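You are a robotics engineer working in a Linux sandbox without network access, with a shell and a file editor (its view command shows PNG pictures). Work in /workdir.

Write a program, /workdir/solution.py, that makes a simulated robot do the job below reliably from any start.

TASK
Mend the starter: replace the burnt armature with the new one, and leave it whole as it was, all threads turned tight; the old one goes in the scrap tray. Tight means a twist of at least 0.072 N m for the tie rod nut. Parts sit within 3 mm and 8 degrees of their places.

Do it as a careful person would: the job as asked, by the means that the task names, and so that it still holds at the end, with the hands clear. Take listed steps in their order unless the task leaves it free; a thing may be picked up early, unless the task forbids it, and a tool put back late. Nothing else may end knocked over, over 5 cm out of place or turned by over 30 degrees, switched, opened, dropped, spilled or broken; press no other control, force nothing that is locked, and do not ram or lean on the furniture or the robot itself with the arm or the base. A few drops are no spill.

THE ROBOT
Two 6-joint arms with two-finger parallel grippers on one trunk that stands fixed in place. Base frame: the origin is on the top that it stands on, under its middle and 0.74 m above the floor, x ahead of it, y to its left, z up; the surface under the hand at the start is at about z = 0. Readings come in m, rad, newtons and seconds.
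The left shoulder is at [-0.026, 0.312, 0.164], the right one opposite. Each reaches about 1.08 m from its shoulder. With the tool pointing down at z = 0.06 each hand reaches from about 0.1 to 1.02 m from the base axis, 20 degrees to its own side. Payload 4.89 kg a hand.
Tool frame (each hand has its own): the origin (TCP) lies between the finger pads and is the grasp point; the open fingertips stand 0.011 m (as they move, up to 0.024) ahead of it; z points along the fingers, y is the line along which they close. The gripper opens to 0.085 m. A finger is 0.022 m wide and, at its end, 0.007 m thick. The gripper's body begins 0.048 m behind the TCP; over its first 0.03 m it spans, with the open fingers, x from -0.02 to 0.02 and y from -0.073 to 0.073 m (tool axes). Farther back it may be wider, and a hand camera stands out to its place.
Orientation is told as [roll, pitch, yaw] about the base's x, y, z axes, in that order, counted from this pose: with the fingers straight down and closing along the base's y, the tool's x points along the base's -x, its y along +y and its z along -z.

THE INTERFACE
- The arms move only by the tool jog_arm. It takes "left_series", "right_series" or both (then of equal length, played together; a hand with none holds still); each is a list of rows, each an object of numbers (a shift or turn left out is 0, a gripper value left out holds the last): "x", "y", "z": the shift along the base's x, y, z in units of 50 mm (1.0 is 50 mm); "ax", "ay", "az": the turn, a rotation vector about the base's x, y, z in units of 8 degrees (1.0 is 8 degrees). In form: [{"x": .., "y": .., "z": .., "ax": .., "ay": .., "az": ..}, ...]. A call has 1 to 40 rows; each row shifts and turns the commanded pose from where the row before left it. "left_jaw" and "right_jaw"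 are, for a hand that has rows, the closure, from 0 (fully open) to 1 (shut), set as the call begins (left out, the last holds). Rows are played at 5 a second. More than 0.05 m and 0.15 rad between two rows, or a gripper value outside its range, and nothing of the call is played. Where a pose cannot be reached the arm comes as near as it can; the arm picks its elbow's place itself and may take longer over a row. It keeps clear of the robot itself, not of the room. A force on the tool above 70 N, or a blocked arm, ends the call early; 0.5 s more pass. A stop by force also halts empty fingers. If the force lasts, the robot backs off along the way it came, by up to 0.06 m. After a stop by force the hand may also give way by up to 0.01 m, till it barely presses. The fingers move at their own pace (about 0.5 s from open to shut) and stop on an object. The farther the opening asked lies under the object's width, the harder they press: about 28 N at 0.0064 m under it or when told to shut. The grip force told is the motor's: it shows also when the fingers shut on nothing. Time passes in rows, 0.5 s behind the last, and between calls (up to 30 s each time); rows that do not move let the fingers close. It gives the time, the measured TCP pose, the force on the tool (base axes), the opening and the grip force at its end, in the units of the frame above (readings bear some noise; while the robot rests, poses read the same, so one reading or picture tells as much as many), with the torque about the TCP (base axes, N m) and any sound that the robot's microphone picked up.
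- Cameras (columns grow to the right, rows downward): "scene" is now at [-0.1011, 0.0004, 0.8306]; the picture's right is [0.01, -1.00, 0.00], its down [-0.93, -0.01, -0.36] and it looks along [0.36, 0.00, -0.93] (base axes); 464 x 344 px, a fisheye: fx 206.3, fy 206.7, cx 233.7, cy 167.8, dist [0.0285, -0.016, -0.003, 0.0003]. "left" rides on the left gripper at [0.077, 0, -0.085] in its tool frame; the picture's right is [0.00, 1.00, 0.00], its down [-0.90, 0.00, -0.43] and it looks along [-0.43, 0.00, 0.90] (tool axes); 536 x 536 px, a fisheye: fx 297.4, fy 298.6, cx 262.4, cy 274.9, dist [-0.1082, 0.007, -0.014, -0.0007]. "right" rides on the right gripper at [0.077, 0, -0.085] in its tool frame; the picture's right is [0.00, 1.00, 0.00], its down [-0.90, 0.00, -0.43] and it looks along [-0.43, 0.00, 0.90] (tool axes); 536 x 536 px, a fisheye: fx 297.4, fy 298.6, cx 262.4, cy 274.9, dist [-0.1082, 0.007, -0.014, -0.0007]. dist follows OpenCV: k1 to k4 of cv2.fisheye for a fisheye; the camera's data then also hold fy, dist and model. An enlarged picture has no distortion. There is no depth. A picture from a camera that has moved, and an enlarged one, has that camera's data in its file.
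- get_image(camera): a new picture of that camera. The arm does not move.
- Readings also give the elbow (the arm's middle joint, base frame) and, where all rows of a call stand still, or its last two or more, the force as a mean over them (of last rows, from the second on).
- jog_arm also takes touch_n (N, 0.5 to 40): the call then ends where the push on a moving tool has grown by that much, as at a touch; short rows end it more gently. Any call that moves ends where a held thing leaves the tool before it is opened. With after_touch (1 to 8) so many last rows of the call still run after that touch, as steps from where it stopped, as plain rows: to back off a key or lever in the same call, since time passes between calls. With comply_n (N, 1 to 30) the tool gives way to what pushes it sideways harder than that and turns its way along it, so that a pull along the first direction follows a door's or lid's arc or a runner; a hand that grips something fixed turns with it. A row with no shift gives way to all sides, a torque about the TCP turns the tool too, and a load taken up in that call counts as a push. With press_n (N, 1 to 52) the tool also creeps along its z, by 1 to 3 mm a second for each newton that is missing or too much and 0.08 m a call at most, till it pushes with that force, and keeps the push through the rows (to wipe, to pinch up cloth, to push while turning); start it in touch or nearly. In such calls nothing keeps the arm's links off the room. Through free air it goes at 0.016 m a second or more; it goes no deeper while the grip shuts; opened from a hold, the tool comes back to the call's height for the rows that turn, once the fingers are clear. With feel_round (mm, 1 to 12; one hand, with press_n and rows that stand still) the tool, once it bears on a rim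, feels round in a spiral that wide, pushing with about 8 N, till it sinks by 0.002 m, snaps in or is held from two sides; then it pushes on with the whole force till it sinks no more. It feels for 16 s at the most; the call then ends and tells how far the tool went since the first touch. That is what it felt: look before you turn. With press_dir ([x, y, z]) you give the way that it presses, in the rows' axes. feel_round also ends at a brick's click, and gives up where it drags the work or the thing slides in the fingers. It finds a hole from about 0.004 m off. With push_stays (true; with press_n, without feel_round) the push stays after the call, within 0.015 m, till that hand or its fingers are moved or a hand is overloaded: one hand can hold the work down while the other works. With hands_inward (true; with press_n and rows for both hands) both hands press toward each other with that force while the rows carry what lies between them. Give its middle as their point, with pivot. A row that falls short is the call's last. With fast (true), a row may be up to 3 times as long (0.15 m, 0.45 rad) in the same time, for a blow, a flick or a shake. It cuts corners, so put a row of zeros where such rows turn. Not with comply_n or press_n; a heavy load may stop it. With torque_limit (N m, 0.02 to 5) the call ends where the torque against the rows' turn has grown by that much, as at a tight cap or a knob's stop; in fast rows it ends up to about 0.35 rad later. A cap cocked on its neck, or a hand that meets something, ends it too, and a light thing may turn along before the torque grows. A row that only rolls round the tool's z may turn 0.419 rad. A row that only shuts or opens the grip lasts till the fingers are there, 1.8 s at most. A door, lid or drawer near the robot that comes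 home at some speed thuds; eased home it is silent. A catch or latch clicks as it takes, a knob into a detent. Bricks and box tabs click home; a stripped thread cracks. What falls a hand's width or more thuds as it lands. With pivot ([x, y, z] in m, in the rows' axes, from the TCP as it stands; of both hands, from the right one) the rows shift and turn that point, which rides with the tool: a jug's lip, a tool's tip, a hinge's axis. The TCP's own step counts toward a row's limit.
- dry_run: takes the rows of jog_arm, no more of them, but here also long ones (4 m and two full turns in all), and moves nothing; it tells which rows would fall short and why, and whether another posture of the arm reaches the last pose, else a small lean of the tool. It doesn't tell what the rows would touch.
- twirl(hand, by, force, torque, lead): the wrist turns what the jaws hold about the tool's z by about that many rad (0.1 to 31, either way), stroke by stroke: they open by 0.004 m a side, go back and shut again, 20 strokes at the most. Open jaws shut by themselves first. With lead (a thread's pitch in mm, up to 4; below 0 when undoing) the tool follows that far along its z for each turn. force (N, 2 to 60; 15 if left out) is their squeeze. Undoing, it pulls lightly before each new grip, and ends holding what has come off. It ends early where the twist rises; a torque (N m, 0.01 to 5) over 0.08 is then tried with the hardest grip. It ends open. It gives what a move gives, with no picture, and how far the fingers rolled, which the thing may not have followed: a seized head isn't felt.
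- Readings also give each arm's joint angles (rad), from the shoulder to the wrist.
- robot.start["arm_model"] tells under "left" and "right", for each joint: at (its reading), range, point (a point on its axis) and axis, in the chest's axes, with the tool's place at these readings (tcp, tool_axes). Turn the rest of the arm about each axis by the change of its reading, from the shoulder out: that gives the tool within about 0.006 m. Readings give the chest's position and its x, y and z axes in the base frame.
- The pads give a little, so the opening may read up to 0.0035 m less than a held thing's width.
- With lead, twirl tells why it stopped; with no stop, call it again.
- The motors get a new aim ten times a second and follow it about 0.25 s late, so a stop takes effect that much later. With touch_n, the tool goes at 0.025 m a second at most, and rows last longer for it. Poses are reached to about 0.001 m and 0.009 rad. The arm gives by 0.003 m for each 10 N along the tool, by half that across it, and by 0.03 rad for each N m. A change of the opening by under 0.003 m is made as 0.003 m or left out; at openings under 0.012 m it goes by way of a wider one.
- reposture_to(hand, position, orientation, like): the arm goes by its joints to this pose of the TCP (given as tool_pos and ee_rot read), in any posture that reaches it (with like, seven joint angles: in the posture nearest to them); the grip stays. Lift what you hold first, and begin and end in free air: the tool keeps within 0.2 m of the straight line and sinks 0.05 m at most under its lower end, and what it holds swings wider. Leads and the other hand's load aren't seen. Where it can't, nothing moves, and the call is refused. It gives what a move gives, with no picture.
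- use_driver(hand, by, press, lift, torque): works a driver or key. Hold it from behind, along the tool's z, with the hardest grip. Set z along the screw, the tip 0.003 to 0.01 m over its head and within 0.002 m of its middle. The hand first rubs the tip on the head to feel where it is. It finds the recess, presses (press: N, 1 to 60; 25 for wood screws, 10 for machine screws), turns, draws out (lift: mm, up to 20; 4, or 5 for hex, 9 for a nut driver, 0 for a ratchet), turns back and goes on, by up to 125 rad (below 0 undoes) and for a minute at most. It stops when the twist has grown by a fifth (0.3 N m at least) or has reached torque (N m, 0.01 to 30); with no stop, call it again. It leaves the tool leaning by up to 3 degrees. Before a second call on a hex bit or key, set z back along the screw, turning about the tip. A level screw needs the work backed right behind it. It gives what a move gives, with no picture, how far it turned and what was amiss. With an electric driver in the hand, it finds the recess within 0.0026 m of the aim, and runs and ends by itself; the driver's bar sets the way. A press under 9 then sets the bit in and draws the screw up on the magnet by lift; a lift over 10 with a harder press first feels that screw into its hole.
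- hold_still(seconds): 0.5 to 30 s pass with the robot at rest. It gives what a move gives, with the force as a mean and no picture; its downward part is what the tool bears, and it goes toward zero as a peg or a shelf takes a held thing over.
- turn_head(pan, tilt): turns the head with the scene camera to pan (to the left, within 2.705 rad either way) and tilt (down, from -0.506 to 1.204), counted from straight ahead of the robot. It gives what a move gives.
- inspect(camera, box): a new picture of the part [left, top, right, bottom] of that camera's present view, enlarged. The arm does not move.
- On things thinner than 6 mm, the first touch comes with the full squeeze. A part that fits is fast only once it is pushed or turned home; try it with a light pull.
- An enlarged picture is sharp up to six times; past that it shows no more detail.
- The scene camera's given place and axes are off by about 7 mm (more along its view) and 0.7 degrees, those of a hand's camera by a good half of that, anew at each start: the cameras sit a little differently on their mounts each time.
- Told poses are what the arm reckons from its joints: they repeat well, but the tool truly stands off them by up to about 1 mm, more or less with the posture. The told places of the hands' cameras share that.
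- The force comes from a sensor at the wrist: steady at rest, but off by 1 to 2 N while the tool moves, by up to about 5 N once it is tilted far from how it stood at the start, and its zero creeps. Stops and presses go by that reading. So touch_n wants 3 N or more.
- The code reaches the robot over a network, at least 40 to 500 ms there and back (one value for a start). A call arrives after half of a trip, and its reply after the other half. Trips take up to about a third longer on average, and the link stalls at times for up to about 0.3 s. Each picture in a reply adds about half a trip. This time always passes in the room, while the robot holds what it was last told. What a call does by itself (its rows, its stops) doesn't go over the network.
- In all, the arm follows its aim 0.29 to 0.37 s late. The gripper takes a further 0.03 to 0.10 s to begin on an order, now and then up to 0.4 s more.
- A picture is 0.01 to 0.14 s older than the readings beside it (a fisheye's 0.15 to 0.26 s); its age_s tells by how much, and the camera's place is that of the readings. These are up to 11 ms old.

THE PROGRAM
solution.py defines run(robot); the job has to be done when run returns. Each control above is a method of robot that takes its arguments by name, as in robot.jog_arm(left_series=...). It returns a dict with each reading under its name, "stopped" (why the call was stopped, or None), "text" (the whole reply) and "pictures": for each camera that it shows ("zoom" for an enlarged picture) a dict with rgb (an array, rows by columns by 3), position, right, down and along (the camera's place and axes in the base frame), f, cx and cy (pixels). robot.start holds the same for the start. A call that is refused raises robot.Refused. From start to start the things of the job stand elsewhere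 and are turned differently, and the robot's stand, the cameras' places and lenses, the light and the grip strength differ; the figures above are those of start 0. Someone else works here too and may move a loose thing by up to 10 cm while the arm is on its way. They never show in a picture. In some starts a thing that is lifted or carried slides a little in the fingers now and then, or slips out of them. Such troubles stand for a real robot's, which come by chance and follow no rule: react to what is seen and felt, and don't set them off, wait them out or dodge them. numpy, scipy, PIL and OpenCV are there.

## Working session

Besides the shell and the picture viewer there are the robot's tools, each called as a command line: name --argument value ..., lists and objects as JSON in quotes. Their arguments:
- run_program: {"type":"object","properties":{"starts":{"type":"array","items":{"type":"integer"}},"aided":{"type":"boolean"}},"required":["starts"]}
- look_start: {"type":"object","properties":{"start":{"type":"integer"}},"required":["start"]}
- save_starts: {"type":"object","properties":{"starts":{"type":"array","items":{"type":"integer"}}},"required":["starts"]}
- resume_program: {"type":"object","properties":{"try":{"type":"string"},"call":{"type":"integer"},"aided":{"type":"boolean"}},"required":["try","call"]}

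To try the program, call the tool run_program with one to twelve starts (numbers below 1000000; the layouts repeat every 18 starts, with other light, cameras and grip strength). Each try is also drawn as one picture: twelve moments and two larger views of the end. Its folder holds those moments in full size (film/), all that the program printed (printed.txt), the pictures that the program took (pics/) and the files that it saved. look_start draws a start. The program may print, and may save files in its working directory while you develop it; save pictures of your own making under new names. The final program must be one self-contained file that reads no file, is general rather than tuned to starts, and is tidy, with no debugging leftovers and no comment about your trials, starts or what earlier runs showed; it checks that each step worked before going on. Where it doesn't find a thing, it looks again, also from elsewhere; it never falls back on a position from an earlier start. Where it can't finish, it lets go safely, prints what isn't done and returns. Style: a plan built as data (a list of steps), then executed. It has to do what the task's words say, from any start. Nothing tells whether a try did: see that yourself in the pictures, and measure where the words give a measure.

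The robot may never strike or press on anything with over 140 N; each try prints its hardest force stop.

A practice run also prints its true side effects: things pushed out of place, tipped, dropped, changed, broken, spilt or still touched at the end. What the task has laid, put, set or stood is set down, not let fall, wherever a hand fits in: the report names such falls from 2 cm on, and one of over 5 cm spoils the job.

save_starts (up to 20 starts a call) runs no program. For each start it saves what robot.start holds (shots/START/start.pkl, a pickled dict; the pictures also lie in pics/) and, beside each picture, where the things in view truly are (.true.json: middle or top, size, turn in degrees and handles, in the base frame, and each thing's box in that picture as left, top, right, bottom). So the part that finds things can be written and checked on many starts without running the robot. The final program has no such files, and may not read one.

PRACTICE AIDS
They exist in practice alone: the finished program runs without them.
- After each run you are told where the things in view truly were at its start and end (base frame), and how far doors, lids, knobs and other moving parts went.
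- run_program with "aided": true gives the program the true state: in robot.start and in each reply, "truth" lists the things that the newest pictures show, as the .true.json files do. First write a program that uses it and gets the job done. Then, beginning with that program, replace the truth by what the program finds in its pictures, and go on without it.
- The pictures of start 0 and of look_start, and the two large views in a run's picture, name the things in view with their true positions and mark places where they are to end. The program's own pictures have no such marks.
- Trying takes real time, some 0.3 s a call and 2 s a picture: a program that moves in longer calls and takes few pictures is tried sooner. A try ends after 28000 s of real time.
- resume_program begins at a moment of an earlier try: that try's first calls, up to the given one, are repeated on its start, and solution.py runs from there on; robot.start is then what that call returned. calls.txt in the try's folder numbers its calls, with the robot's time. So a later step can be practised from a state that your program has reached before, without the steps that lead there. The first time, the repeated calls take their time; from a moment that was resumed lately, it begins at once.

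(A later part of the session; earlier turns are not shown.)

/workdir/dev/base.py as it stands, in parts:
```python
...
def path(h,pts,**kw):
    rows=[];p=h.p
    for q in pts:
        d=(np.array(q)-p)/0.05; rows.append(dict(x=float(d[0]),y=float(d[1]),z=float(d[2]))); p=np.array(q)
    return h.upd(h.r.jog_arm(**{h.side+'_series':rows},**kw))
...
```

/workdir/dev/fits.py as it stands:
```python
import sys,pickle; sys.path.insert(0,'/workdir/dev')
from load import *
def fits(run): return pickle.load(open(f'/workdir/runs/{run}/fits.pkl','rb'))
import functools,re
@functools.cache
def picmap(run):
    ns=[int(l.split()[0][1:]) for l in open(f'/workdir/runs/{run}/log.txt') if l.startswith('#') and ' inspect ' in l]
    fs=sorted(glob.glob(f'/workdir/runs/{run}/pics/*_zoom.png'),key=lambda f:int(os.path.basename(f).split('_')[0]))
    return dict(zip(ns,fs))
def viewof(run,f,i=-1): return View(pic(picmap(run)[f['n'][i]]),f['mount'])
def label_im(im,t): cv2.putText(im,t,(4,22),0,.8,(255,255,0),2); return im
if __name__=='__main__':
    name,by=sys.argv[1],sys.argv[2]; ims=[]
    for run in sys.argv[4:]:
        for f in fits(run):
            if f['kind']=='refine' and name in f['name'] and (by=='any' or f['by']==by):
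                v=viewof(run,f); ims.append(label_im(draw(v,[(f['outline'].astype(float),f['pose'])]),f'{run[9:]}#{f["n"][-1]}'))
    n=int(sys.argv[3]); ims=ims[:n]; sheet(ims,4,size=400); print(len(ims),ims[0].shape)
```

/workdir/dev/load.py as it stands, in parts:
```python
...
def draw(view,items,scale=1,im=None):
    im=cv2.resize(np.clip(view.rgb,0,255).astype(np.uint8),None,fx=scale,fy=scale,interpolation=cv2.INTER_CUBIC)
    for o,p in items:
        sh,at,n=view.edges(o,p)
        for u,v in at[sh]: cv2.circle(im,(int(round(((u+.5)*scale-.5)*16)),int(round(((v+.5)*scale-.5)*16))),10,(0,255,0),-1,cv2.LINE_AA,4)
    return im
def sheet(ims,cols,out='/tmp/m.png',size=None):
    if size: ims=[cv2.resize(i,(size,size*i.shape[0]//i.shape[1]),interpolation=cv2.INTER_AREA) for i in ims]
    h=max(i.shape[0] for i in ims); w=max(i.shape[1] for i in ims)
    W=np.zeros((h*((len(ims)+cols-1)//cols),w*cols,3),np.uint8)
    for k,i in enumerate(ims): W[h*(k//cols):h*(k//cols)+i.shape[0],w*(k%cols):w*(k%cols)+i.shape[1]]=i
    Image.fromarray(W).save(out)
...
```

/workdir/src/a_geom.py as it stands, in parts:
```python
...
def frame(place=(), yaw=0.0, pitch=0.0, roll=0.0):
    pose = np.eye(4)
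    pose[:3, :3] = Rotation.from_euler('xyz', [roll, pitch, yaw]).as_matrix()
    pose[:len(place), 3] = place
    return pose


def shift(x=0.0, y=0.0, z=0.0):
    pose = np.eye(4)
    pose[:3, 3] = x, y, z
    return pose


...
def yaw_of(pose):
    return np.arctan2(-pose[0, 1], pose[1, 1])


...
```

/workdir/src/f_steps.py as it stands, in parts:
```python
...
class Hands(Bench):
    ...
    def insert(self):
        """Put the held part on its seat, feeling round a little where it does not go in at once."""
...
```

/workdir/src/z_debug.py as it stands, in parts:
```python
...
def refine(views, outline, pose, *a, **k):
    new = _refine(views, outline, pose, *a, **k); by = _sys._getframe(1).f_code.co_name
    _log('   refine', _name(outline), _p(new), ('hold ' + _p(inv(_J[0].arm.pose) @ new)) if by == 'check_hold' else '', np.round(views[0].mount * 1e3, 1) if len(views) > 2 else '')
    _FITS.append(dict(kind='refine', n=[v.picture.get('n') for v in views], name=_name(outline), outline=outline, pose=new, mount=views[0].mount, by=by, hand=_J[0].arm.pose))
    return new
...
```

View /tmp/m.png

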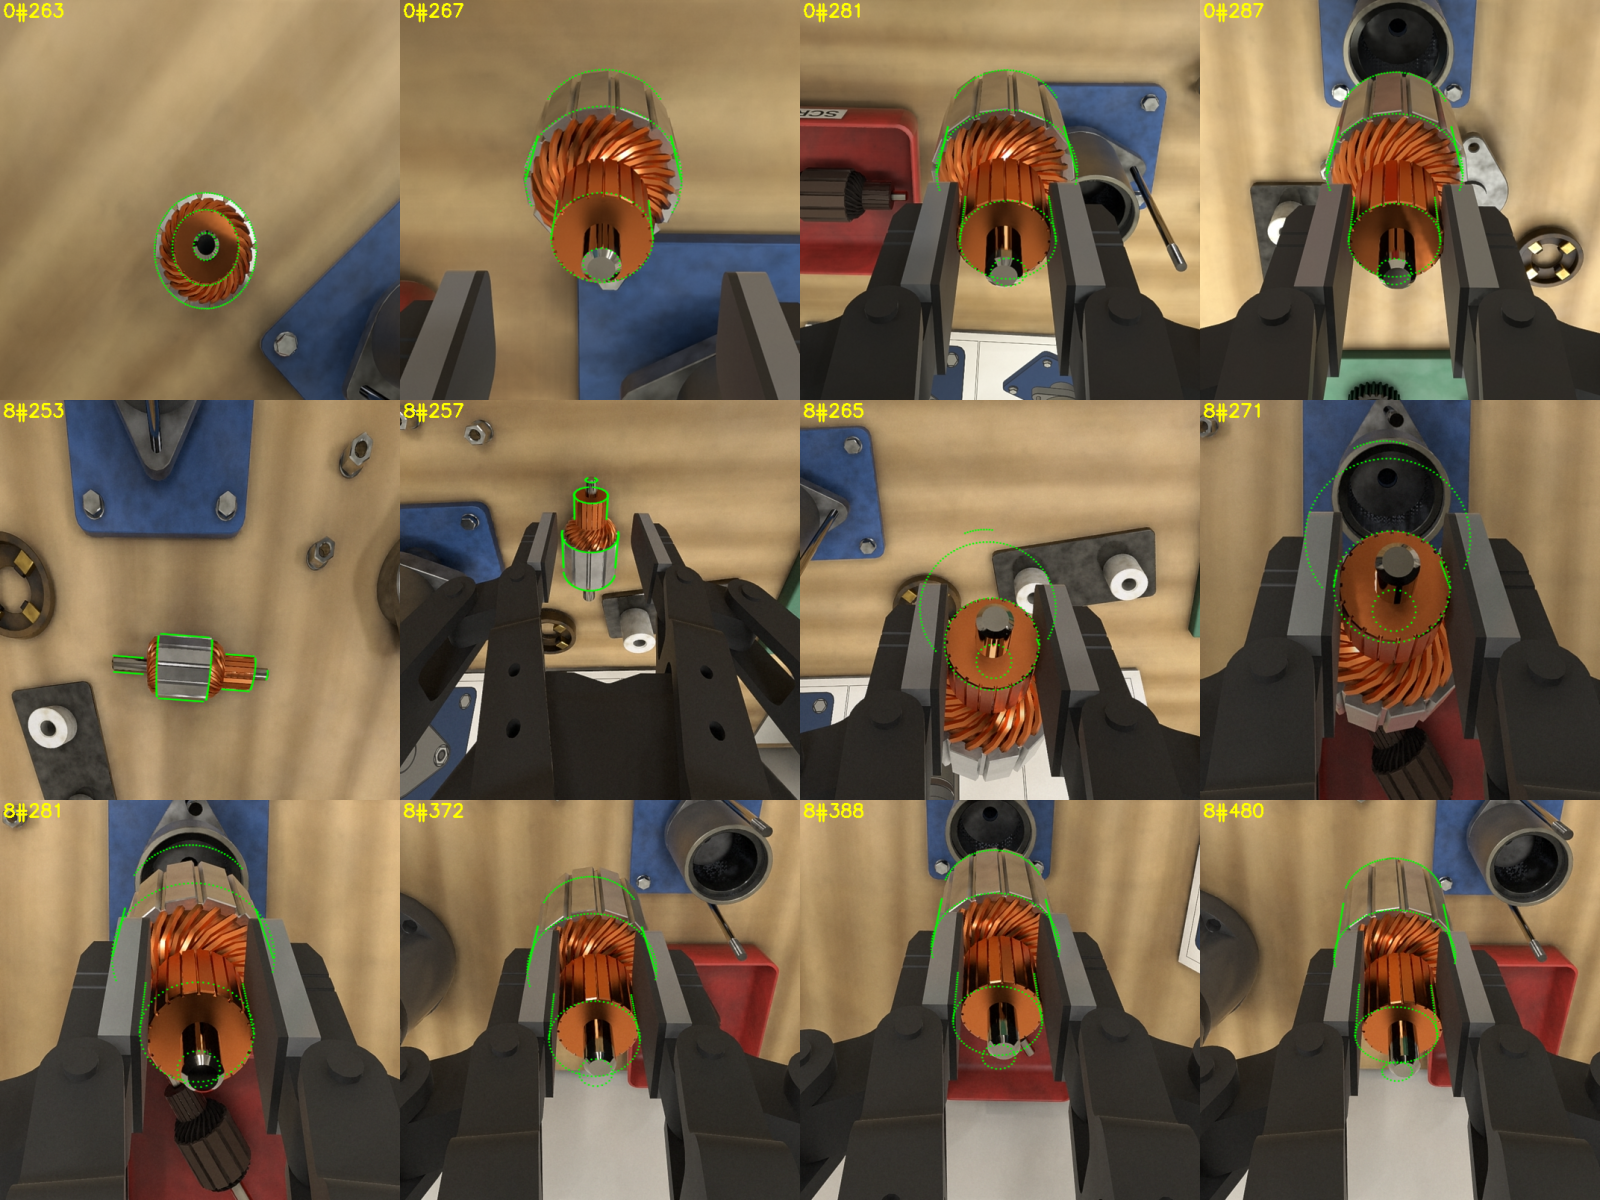

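```bash
cd /workdir && cat dev/dims.py; cat > /tmp/t3.py <<'EOF'
import sys; sys.path.insert(0,'/workdir/dev')
from fits import *
ims=[]
for run,n in (('012_start0',281),('012_start0',267),('012_start11',None)):
    F=[f for f in fits(run) if f['kind']=='refine' and f['name']=='new armature' and (n is None and f['by']=='check_hold' or f['n'][-1]==n)][0]
    v=viewof(run,F)
    pose=F['pose']
    if F['by']=='check_hold': pose=F['hand']@shift(z=-.1105)
    else: pose=frame(pose[:2,3],yaw_of(pose))
    pose=refine([v],F['outline'].astype(float),pose,(.002,.002,0,0,0,0))
    im=draw(v,[(F['outline'].astype(float),pose)],2); ims.append(im[150:850,300:800])
sheet(ims,3)
EOF
python3 /tmp/t3.py
```

```text
import sys; sys.path.insert(0,'/workdir/dev')
from load import *
def featfit(items,o,reaches=(5,3,2,1.5),fitz=True):
    """items: (view,pose); returns normal offset (outward) and dz"""
    d=np.zeros(2)
    def mod(d):
        m=o.copy(); m[:,0]+=d[0]*o[:,4]; m[:,1]-=d[0]*o[:,3]; m[:,2]+=d[1]; return m
    for r in reaches:
        J=[];G=[];W=[]
        for v,p in items:
            sh,at,n=v.edges(mod(d),p)
            if not sh.any(): continue
            g,c=v.nearest_edges(at[sh],n[sh],r)
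            J.append(np.array([np.sum((v.project(apply(p,mod(d+e)[sh,:3]))-at[sh])*n[sh],1)/1e-5 for e in 1e-5*np.eye(2)]).T); G.append(g); W.append(c)
        J,G,W=map(np.concatenate,(J,G,W)); s=np.zeros(2)
        for _ in range(8):
            w=W/(1+((G-J@s)/(0.35*r))**2)**2
            s=np.linalg.solve(J.T*w@J+np.diag([1,1 if fitz else 1e15]),J.T*w@G)
        d+=s
    return d*1000,np.sum(W[np.abs(G-J@s)<1])/len(G)
```

View /tmp/m.png

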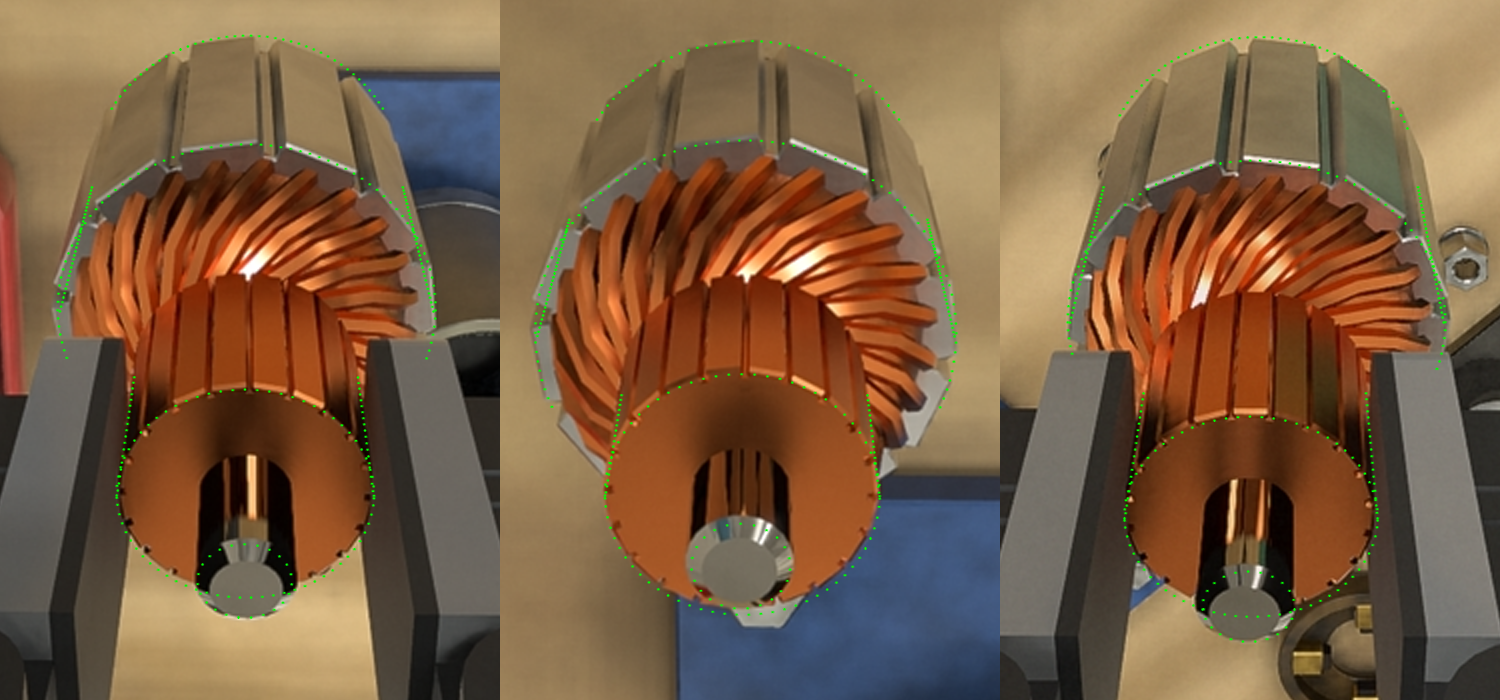

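```bash
cd /workdir && ls && wc -l src/* && cat build.sh && cat src/a_geom.py src/b_shapes.py
```

```text
build.sh
dev
pics
runs
shots
solution.py
src
start0
   80 src/a_geom.py
  121 src/b_shapes.py
  173 src/c_view.py
  134 src/d_arm.py
  247 src/e_job.py
  202 src/f_steps.py
  160 src/g_plan.py
   64 src/z_debug.py
 1181 total
cd /workdir; if [ "$1" = final ]; then cat src/[a-y]_*.py > solution.py; else cat src/*.py > solution.py; fi; python3 -m py_compile solution.py && wc -l solution.py; rm -rf __pycache__
"""Mend the starter: swap its burnt armature for the new one and close it up tight.

Frames are 4x4 matrices. A part's frame has its origin under its middle and z up its axis, and the
jaws close along its y. A hand's frame sits at the TCP, with z up while the fingers point down.
Lengths are in metres. The job itself is PLAN, at the end of the file.
"""
from contextlib import suppress
from dataclasses import dataclass
from itertools import cycle, product

import cv2
import numpy as np
from numpy.linalg import inv, norm
from scipy.ndimage import binary_dilation, distance_transform_edt, label, map_coordinates
from scipy.spatial.transform import Rotation

UP = np.array([0.0, 0.0, 1.0])
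QUARTER, HALF, FULL = np.pi / 2, np.pi, 2 * np.pi


class Trouble(Exception):
    """Something did not work out; the step is tried again from what is seen then."""


class Cramped(Trouble):
    """The working arm has no room for a move; the other one may have."""


# ---------------------------------------------------------------- frames

def frame(place=(), yaw=0.0, pitch=0.0, roll=0.0):
    pose = np.eye(4)
    pose[:3, :3] = Rotation.from_euler('xyz', [roll, pitch, yaw]).as_matrix()
    pose[:len(place), 3] = place
    return pose


def shift(x=0.0, y=0.0, z=0.0):
    pose = np.eye(4)
    pose[:3, 3] = x, y, z
    return pose


def nudge(six):
    """The frame for a shift and a rotation vector."""
    pose = shift(*six[:3])
    pose[:3, :3] = Rotation.from_rotvec(six[3:]).as_matrix()
    return pose


def apply(pose, points):
    return np.asarray(points, float) @ pose[:3, :3].T + pose[:3, 3]


def yaw_of(pose):
    return np.arctan2(-pose[0, 1], pose[1, 1])


def lean_of(pose):
    return np.arccos(np.clip(pose[2, 2], -1, 1))


def wrap(angle, period=FULL):
    return (angle + period / 2) % period - period / 2


def apart(a, b):
    """The level distance between two frames."""
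    return norm(a[:2, 3] - b[:2, 3])


def spread(reach, step):
    """Evenly spaced values from -reach to reach, with 0 among them."""
    return np.arange(-round(reach / step), round(reach / step) + 1) * step


def around(count):
    """That many points on the unit circle."""
    angle = np.arange(count) * FULL / count
    return np.c_[np.cos(angle), np.sin(angle)]


# ---------------------------------------------------------------- what the things look like
# An outline is a table of edge points: each row holds a point, its tangent and the way it faces.

SPACING = 0.001


def rim(circles, z, side=0, top=0):
    """The level, convex edge round some circles (x, y, radius) at height z.

    With `side` 1 it shows only where it faces the camera, with -1 only where it faces away;
    `top` lets it show from above as well.
    """
    cloud = np.vstack([(x, y) + radius * around(96) for x, y, radius in circles])
    hull = cv2.convexHull((cloud * 1000).astype(np.float32))[:, 0].astype(float) / 1000
    legs = np.roll(hull, -1, 0) - hull
    length = norm(legs, axis=1)
    ends = np.cumsum(length)
    count = round(ends[-1] / SPACING)
    run = (np.arange(count) + 0.5) * ends[-1] / count
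    leg = np.searchsorted(ends, run)
    along = legs[leg] / length[leg, None]
    points = hull[leg] + along * (run - ends[leg] + length[leg])[:, None]
    ones = np.ones(count)
    return np.c_[points, z * ones, along, 0 * ones, side * along[:, 1], -side * along[:, 0], top * ones]


def circle(radius, z, x=0.0, **showing):
    return rim([(x, 0, radius)], z, **showing)


def box(length, width, z, radius=0.0):
    return rim([(a * (length / 2 - radius), b * (width / 2 - radius), radius) for a in (1, -1) for b in (1, -1)], z)


def flanks(radius, low, high, hidden=0.0):
    """The two sides of an upright cylinder, seen from along x; `hidden` hides them from above."""
    return np.array([(0, y, z, 0, 0, 1, x, 0, -hidden)
                     for x in (1, -1) for y in (radius, -radius) for z in np.arange(low, high, SPACING)])


def moved(outline, pose):
    turn = pose[:3, :3].T
    return np.c_[apply(pose, outline[:, :3]), outline[:, 3:6] @ turn, outline[:, 6:] @ turn]


ROD, ROD_TOP = 0.039, 0.141
ROD_END = circle(0.003, ROD_TOP)
BASE_PLATE = box(0.1284, 0.1044, 0.010, 0.008)
CASE_RIM = np.vstack([circle(0.028, 0.0975), circle(0.0255, 0.0975)])


@dataclass(eq=False)
class Thing:
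    """Something on the bench, and what is known of where it is."""
    name: str
    outline: np.ndarray
    radius: float
    height: float
    period: float               # the turn that brings it onto itself; 0 if it is round
    colour: str = None          # by which it can be picked out from afar
    pose: np.ndarray = None

    @property
    def middle(self):
        return apply(self.pose, UP * self.height / 2)

    @property
    def lying(self):
        return lean_of(self.pose) > 1


@dataclass(eq=False)
class Part(Thing):
    """A part of the starter."""
    seat: np.ndarray = None     # its place in the starter's frame
    entry: float = 0.0          # the height of its foot just before it meets its guides
    rise: float = 0.0           # how far over the seat it comes to rest by itself
    grip: float = 0.0           # the height on it where the pads take it
    width: float = 0.0          # what the jaws read on it
    opening: float = 0.0        # of the jaws, on their way round it
    weight: float = 0.0         # in newtons
    threaded: bool = False
    place: str = 'starter'      # 'starter', 'bench', 'hand' or 'tray'


def nut(name, x):
    corners = [(*corner, 0) for corner in 0.012 / np.sqrt(3) * around(6)]
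    outline = np.vstack([rim(corners, 0.012), circle(0.0038, 0.012), circle(0.0074, 0.0012, side=1, top=0.1)])
    return Part(name, outline, 0.008, 0.012, FULL / 6, seat=shift(x, 0, 0.128), entry=0.143, rise=0.0065,
                grip=0.008, width=0.012, opening=0.026, threaded=True)


def end_cover():
    plate = [(0, 0, 0.0287), (ROD, 0, 0.0092), (-ROD, 0, 0.0092)]
    outline = np.vstack([rim(plate, 0.0222, side=-1, top=0.05), rim(plate, 0.0145, side=1, top=-0.05),
                         circle(0.0111, 0.027), circle(0.0038, 0.023, ROD), circle(0.0038, 0.023, -ROD)])
    return Part('end cover', outline, 0.049, 0.027, HALF, seat=shift(z=0.105), entry=0.129,
                grip=0.010, width=0.058, opening=0.085, weight=1.0)


def brush_plate():
    brushes = [moved(box(0.008, 0.008, 0.012), frame(yaw=(k + 0.5) * QUARTER) @ shift(0.019)) for k in range(4)]
    outline = np.vstack([circle(0.0282, 0.012), circle(0.0242, 0.012), *brushes])
    return Part('brush plate', outline, 0.028, 0.012, QUARTER, seat=shift(z=0.093), entry=0.115,
                grip=0.007, width=0.056, opening=0.076, weight=1.0)


def armature(name, **known):
    outline = np.vstack([circle(0.0037, 0.1075, side=1, top=2), circle(0.011, 0.097, side=1, top=2),
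                         circle(0.02, 0.0665, side=1, top=0.3), circle(0.02, 0.032, side=1, top=-0.1),
                         flanks(0.011, 0.078, 0.097), flanks(0.02, 0.033, 0.066),
                         flanks(0.005, 0.001, 0.022, hidden=1.5)])
    return Part(name, outline, 0.02, 0.108, 0, seat=shift(z=0.013), entry=0.072,
                grip=0.092, width=0.022, opening=0.04, weight=5.4, **known)


def scrap_tray():
    outline = np.vstack([box(0.16, 0.13, 0.04, 0.014), box(0.152, 0.122, 0.04, 0.01)])
    return Thing('scrap tray', outline, 0.1, 0.04, HALF, 'red')
```

```bash
cd /workdir && cat src/c_view.py src/d_arm.py
```

```text
# ---------------------------------------------------------------- pictures

# Bounds on how much redder, yellower and brighter than the bench's wood a colour is, on a log scale.
COLOURS = {'wood': ((-0.07, -0.14, -9), (0.08, 0.2, 9)),
           'blue': ((-9, -9, -9), (-0.3, -0.55, 9)),
           'red': ((0.55, -0.8, -9), (9, -0.1, 9)),
           'copper': ((0.2, 0, -9), (1, 1.5, 9)),
           'pale': ((-0.3, -0.6, 0), (-0.09, -0.2, 9))}
WOOD = np.array([0.18, 0.36, 4.9])
CELL = 0.004
GROUND = np.stack(np.meshgrid(np.arange(0, 0.75, CELL), np.arange(-0.85, 0.25, CELL), indexing='ij'), -1)


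class View:
    """One picture with its camera; `mount` corrects the camera's told place."""

    def __init__(self, picture, mount=np.zeros(6)):
        self.picture, self.mount = picture, mount
        self.rgb = np.asarray(picture['rgb'], np.float32)
        self.told = shift(*picture['position'])
        self.told[:3, :3] = np.transpose([picture[axis] for axis in ('right', 'down', 'along')])

    @property
    def camera(self):
        return self.told @ nudge(self.mount)

    def project(self, points):
        camera, lens = self.camera, self.picture
        x, y, z = np.moveaxis((points - camera[:3, 3]) @ camera[:3, :3], -1, 0)
        if lens.get('model') == 'fisheye':
            radius = np.hypot(x, y) + 1e-12
            angle = np.minimum(np.arctan2(radius, z), 1.25)
            scale = angle * np.polyval([*lens['dist'][::-1], 1], angle ** 2) / radius
        else:
            scale = 1 / np.maximum(z, 1e-3)
        return np.stack([lens['cx'] + lens['f'] * scale * x, lens['cy'] + lens.get('fy', lens['f']) * scale * y], -1)

    def pixel(self, point):
        """The size of one pixel at that point."""
        return abs((point - self.camera[:3, 3]) @ self.camera[:3, 2]) / self.picture['f']

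    def frame_round(self, points):
        """The square [left, top, right, bottom] of this picture that holds the points."""
        at, size = self.project(points), np.array(self.rgb.shape[1::-1]) - 1
        side = np.clip(np.ptp(at, axis=0).max(), size.min() / 6, size.min())
        corner = np.clip((at.min(0) + at.max(0) - side) / 2, 0, size - side)
        return [int(v) for v in (*corner, *(corner.astype(int) + int(side)))]

    def ground(self, colour, z=0.0):
        """Which cells of GROUND, raised to height z, show that colour."""
        red, green, blue = np.moveaxis(np.log(cv2.blur(self.rgb, (3, 3)) + 8), -1, 0)
        tint = np.dstack([red - green, green - blue, green])
        woody = np.all(abs(tint - WOOD) < (0.1, 0.18, 9), -1)
        tint -= np.median(tint[woody], 0) if woody.any() else WOOD
        low, high = COLOURS[colour]
        mask = np.all((tint > low) & (tint < high), -1).astype(np.uint8)
        at = self.project(np.dstack([GROUND, np.full(GROUND.shape[:2], z)])).astype(np.float32)
        return cv2.remap(mask, at, None, cv2.INTER_NEAREST) > 0

    def patch(self, colour, z):
        """The middle of the largest patch of that colour that stands on wood, or None."""
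        mask, wood = self.ground(colour, z), self.ground('wood', z)
        if colour != 'red':
            mask &= ~binary_dilation(self.ground('red', z), iterations=3)
        patches, count = label(mask)
        best, middle = 3.0, None
        for cells in (patches == k for k in range(1, count + 1)):
            if cells.sum() > best:
                worth = cells.sum() * wood[binary_dilation(cells, iterations=8) & ~cells].mean()
                if worth > best:
                    best, middle = worth, (GROUND[cells].min(0) + GROUND[cells].max(0)) / 2
        return middle

    def edges(self, outline, pose):
        """Which of the outline's points show, where they lie in the picture, and their normals."""
        outline = moved(outline, pose)
        points, sight = outline[:, :3], self.camera[:3, 3] - outline[:, :3]
        at = self.project(points)
        shown = np.sum(outline[:, 6:] * sight, 1) >= 0
        shown &= abs(np.sum(outline[:, 3:6] * sight, 1)) < 0.94 * norm(sight, axis=1)
        shown &= np.all((at > 4) & (at < np.array(self.rgb.shape[1::-1]) - 5), 1)
        tangent = self.project(points + 1e-4 * outline[:, 3:6]) - at
        return shown, at, tangent[:, ::-1] * [1, -1] / (norm(tangent, axis=1)[:, None] + 1e-12)

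    def edge_field(self, blur):
        """Per pixel, the doubled angle of the edge there, as a vector of length 0 to 1."""
        image = cv2.GaussianBlur(np.log(self.rgb + 25), (0, 0), blur)
        gx, gy = (cv2.Sobel(image, -1, *axes) * blur / 8 for axes in ((1, 0), (0, 1)))
        strength = np.sum(gx ** 2 + gy ** 2, -1) + 0.05 ** 2
        return np.dstack([np.sum(gx ** 2 - gy ** 2, -1), np.sum(2 * gx * gy, -1)]) / strength[..., None]

    def nearest_edges(self, at, normal, reach):
        """How far along each normal the clearest edge lies, and how clear it is (0 to 1)."""
        steps = spread(reach + 1.5, 0.5)
        line = at[:, None] + steps[:, None] * normal[:, None]
        image = cv2.GaussianBlur(self.rgb, (0, 0), 0.9)
        colour = np.dstack([map_coordinates(image[..., c], [line[..., 1], line[..., 0]], order=1, mode='nearest')
                            for c in range(3)])
        slope = norm(colour[:, 4:] - colour[:, :-4], axis=-1) / (colour.mean((1, 2))[:, None] + 25)
        left, middle, right = slope[:, :-2], slope[:, 1:-1], slope[:, 2:]
        where = steps[3:-3] + 0.25 * (right - left) / np.maximum(2 * middle - left - right, 1e-9)
        clear = np.where((middle > left) & (middle >= right), middle ** 2 / (middle ** 2 + 0.15 ** 2), 0)
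        best = np.arange(len(at)), np.argmax(clear * np.exp(-(steps[3:-3] / reach) ** 2), 1)
        return np.where(clear[best] > 0, where[best], 0), clear[best]


def largest(mask):
    """The largest patch of a mask."""
    patches, _ = label(mask)
    return mask & (patches == np.argmax(np.bincount(patches[mask], minlength=1)))


def search(view, outline, poses, radius, step, allowed=None):
    """Slide the outline level from each of the poses; the best pose and its score (0 to 1)."""
    field = view.edge_field(max(1.0, 0.6 * step / view.pixel(apply(poses[0], outline[:, :3]).mean(0))))
    line = spread(radius, step)
    grid = np.array([(x, y, 0) for x, y in product(line, line) if np.hypot(x, y) <= radius + step / 2])
    if allowed:
        grid = grid[allowed(poses[0][:2, 3] + grid[:, :2])]
    outline = outline[::max(1, round(step / SPACING))]
    best, best_score = poses[0], 0.0
    for pose in poses:
        shown, _, normal = view.edges(outline, pose)
        if shown.sum() < 8 or not len(grid):
            continue
        nx, ny = normal[shown].T
        doubled = np.c_[nx ** 2 - ny ** 2, 2 * nx * ny]
        points = apply(pose, outline[shown, :3])
        for slides in np.array_split(grid, 1 + len(grid) // 2000):
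            at = view.project(points + slides[:, None]).astype(np.float32)
            scores = np.mean(np.sum(cv2.remap(field, at, None, cv2.INTER_LINEAR) * doubled, -1), -1)
            if scores.max() > best_score:
                best, best_score = shift(*slides[scores.argmax()]) @ pose, float(scores.max())
    return best, best_score


def refine(views, outline, pose, give, mount_give=(0,) * 6, reaches=(4, 3, 2, 1.5, 1.5)):
    """Pull the outline onto the edges in the views, by robust least squares.

    `give` and `mount_give` say how far the pose and the views' mount may be off, axis by axis.
    """
    give = np.r_[give, mount_give]
    free, mount = np.flatnonzero(give), views[0].mount
    unit = np.eye(len(free))

    def placed(change):
        full = np.zeros(12)
        full[free] = change * give[free]
        for each in views:
            each.mount = mount + full[6:]
        return pose @ nudge(full[:6])

    change = np.zeros(len(free))
    for reach in reaches:
        rows = []
        for view in views:
            shown, at, normal = view.edges(outline, placed(change))
            at, normal, points = at[shown], normal[shown], outline[shown, :3]
            if shown.any():
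                found = view.nearest_edges(at, normal, reach)
                moves = [view.project(apply(placed(change + 1e-3 * axis), points)) - at for axis in unit]
                rows.append((1e3 * np.sum(moves * normal[None], -1).T, *found))
        if not rows:
            break
        slope, gap, clear = map(np.concatenate, zip(*rows))
        step = np.zeros(len(free))
        for _ in range(6):
            weight = clear / (1 + ((gap - slope @ step) / (0.35 * reach)) ** 2) ** 2 / 4
            step = np.linalg.solve(slope.T * weight @ slope + unit, slope.T * weight @ gap - change)
        change = change + step
    return placed(change)


# ---------------------------------------------------------------- the arms

PAD = 0.0185        # from the TCP down to where the pads take things
TIPS = 0.024        # from the TCP down to the fingertips
STRETCH = 0.811     # the farthest that the wrist is taken from the shoulder
# Balls (x, y, z, radius) round the fingers, the gripper's body and the camera, in the hand's frame.
HAND_BALLS = np.array([(0, y * side, z, radius) for side in (1, -1)
                       for y, z, radius in ((0.03, -0.005, 0.015), (0.052, 0.03, 0.021), (0.052, 0.065, 0.021))]
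                      + [(0, 0, 0.11, 0.042), (0, 0, 0.17, 0.042), (-0.075, 0, 0.1, 0.028)])


class Arm:
    """One arm with its gripper and its camera."""

    def __init__(self, robot, side, way_to_rest):
        self.robot, self.side, self.way_to_rest = robot, side, way_to_rest
        self.sign = 1 if side == 'right' else -1
        self.shoulder = np.array([0.06, -0.42 * self.sign, 0.164])
        self.reading = robot.start
        self.whole_view = View(robot.start['pictures'][side])
        self.lens = inv(self.pose) @ self.whole_view.told
        self.mount = None
        self.resting_links = self.links(way_to_rest[-1])[:, ::2].reshape(-1, 4)

    def do(self, control, **arguments):
        """Call a control of the robot; why it stopped early, if it did."""
        self.reading = getattr(self.robot, control)(**arguments)
        return self.reading['stopped']

    def read(self, name):
        return self.reading[f'{self.side}_{name}']

    @property
    def pose(self):
        return frame(self.read('tool_pos'), *self.read('ee_rot')[::-1])

    def swing(self, pose):
        """The angle of the arm's plane with the hand at that pose."""
        x, y, _ = apply(pose, 0.242 * UP) - self.shoulder
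        return np.arctan2(y, x) - self.sign * np.arcsin(min(1.0, 0.134 / np.hypot(x, y)))

    def wrist_turn(self, pose):
        """How far the wrist's last joint is from the middle of its range, anticlockwise from above."""
        return wrap(yaw_of(pose) - self.swing(pose))

    def links(self, pose):
        """Balls round the arm's links with the hand at that pose, or None if that is out of reach."""
        wrist, swing = apply(pose, 0.242 * UP), self.swing(pose)
        out = np.array([np.cos(swing), np.sin(swing), 0])
        across = np.cross(UP, out)
        bend = np.cross(across, pose[:3, 2])
        knuckle = wrist - 0.1 * bend / norm(bend)
        ahead, up = (knuckle - self.shoulder) @ out, knuckle[2] - self.shoulder[2]
        span = np.hypot(ahead, up)
        if not 0.15 < span < STRETCH or norm((wrist - self.shoulder)[:2]) < 0.16:
            return None
        slope = np.arctan2(up, ahead) + np.arccos((0.425 ** 2 + span ** 2 - 0.392 ** 2) / (0.85 * span))
        elbow = self.shoulder + 0.425 * (np.cos(slope) * out + np.sin(slope) * UP)
        inward = self.sign * across
        limbs = [(self.shoulder, self.shoulder + 0.158 * inward, 0.06),
                 (self.shoulder + 0.138 * inward, elbow + 0.138 * inward, 0.05),
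                 (elbow, elbow + 0.147 * inward, 0.06), (elbow, knuckle - 0.127 * inward, 0.04),
                 (knuckle - 0.147 * inward, knuckle, 0.042), (knuckle, wrist, 0.045)]
        return np.array([np.c_[np.linspace(a, b, 8), np.full(8, radius)] for a, b, radius in limbs])

    def within_reach(self, pose):
        """That pose, drawn toward the shoulder as far as it takes to reach it."""
        toward = (self.shoulder - pose[:3, 3]) * (1, 1, 0)
        for distance in np.arange(0, 0.15, 0.005):
            nearer = shift(*toward * distance / norm(toward)) @ pose
            if self.links(nearer) is not None:
                return nearer
        return pose

    def coordinates(self, pose):
        """Place, yaw, pitch and roll, with the yaw unwound as the wrist has to turn."""
        roll, pitch, yaw = Rotation.from_matrix(pose[:3, :3]).as_euler('xyz')
        return np.r_[pose[:3, 3], self.swing(pose) + wrap(yaw - self.swing(pose)), pitch, roll]

    def line(self, start, end, stride, turn=0.13):
        """The poses along the straight way from start to end, without the start."""
        start, end = self.coordinates(start), self.coordinates(end)
        count = int(max(norm(end[:3] - start[:3]) / stride, norm(end[3:] - start[3:]) / turn)) + 1
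        return [self.within_reach(frame(values[:3], *values[3:])) for values in np.linspace(start, end, count + 1)[1:]]

    def move(self, *goals, stride=0.04, opening=None, **options):
        """Go straight through the goals; whether a touch or anything else stopped the arm."""
        poses, rows = [self.pose], []
        for goal in goals:
            poses += self.line(poses[-1], goal, stride)
        for before, after in zip(poses, poses[1:]):
            turn = Rotation.from_matrix(after[:3, :3] @ before[:3, :3].T).as_rotvec()
            row = np.r_[(after - before)[:3, 3] / 0.05, turn / np.radians(8)]
            rows.append(dict(zip(('x', 'y', 'z', 'ax', 'ay', 'az'), row.tolist())))
        if opening is not None:
            options[f'{self.side}_jaw'] = 1 - opening / 0.085
        for first in range(0, len(rows), 40):
            if self.do('jog_arm', **{f'{self.side}_series': rows[first:first + 40]}, **options):
                return True
        return False

    def go(self, goal, **options):
        """A move that has to arrive."""
        if self.move(goal, **options) or norm((self.pose - goal)[:3, 3]) > 0.006:
            raise Trouble(f'the {self.side} arm did not get through: {self.reading["stopped"] or "out of reach"}')

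    def line_up(self, goal, point):
        """Go to the goal, and correct until that point of the hand's frame is right over its place."""
        for _ in range(5):
            if norm((apply(self.pose, point) - apply(goal, point))[:2]) < 0.0003:
                return
            self.go(goal)

    def jaws(self, opening):
        self.do('jog_arm', **{f'{self.side}_series': [{}] * 3, f'{self.side}_jaw': 1 - opening / 0.085})

    def twist(self):
        """The mean torque on the wrist about the vertical."""
        readings = []
        for _ in range(4):
            self.do('hold_still', seconds=0.5)
            readings.append(self.read('moment')[2])
        return np.mean(readings)

    def picture(self, middle, radius, height=0.0):
        """An enlarged picture of an upright cylinder round that point."""
        self.do('hold_still', seconds=0.5)
        self.whole_view.told = self.pose @ self.lens
        mount = self.whole_view.mount = np.zeros(6) if self.mount is None else self.mount
        points = np.array([middle + (*radius * way, z) for way in around(12) for z in (-height / 2, height / 2)])
        reply = self.robot.inspect(camera=self.side, box=self.whole_view.frame_round(points))
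        return View(reply['pictures']['zoom'], mount)
```

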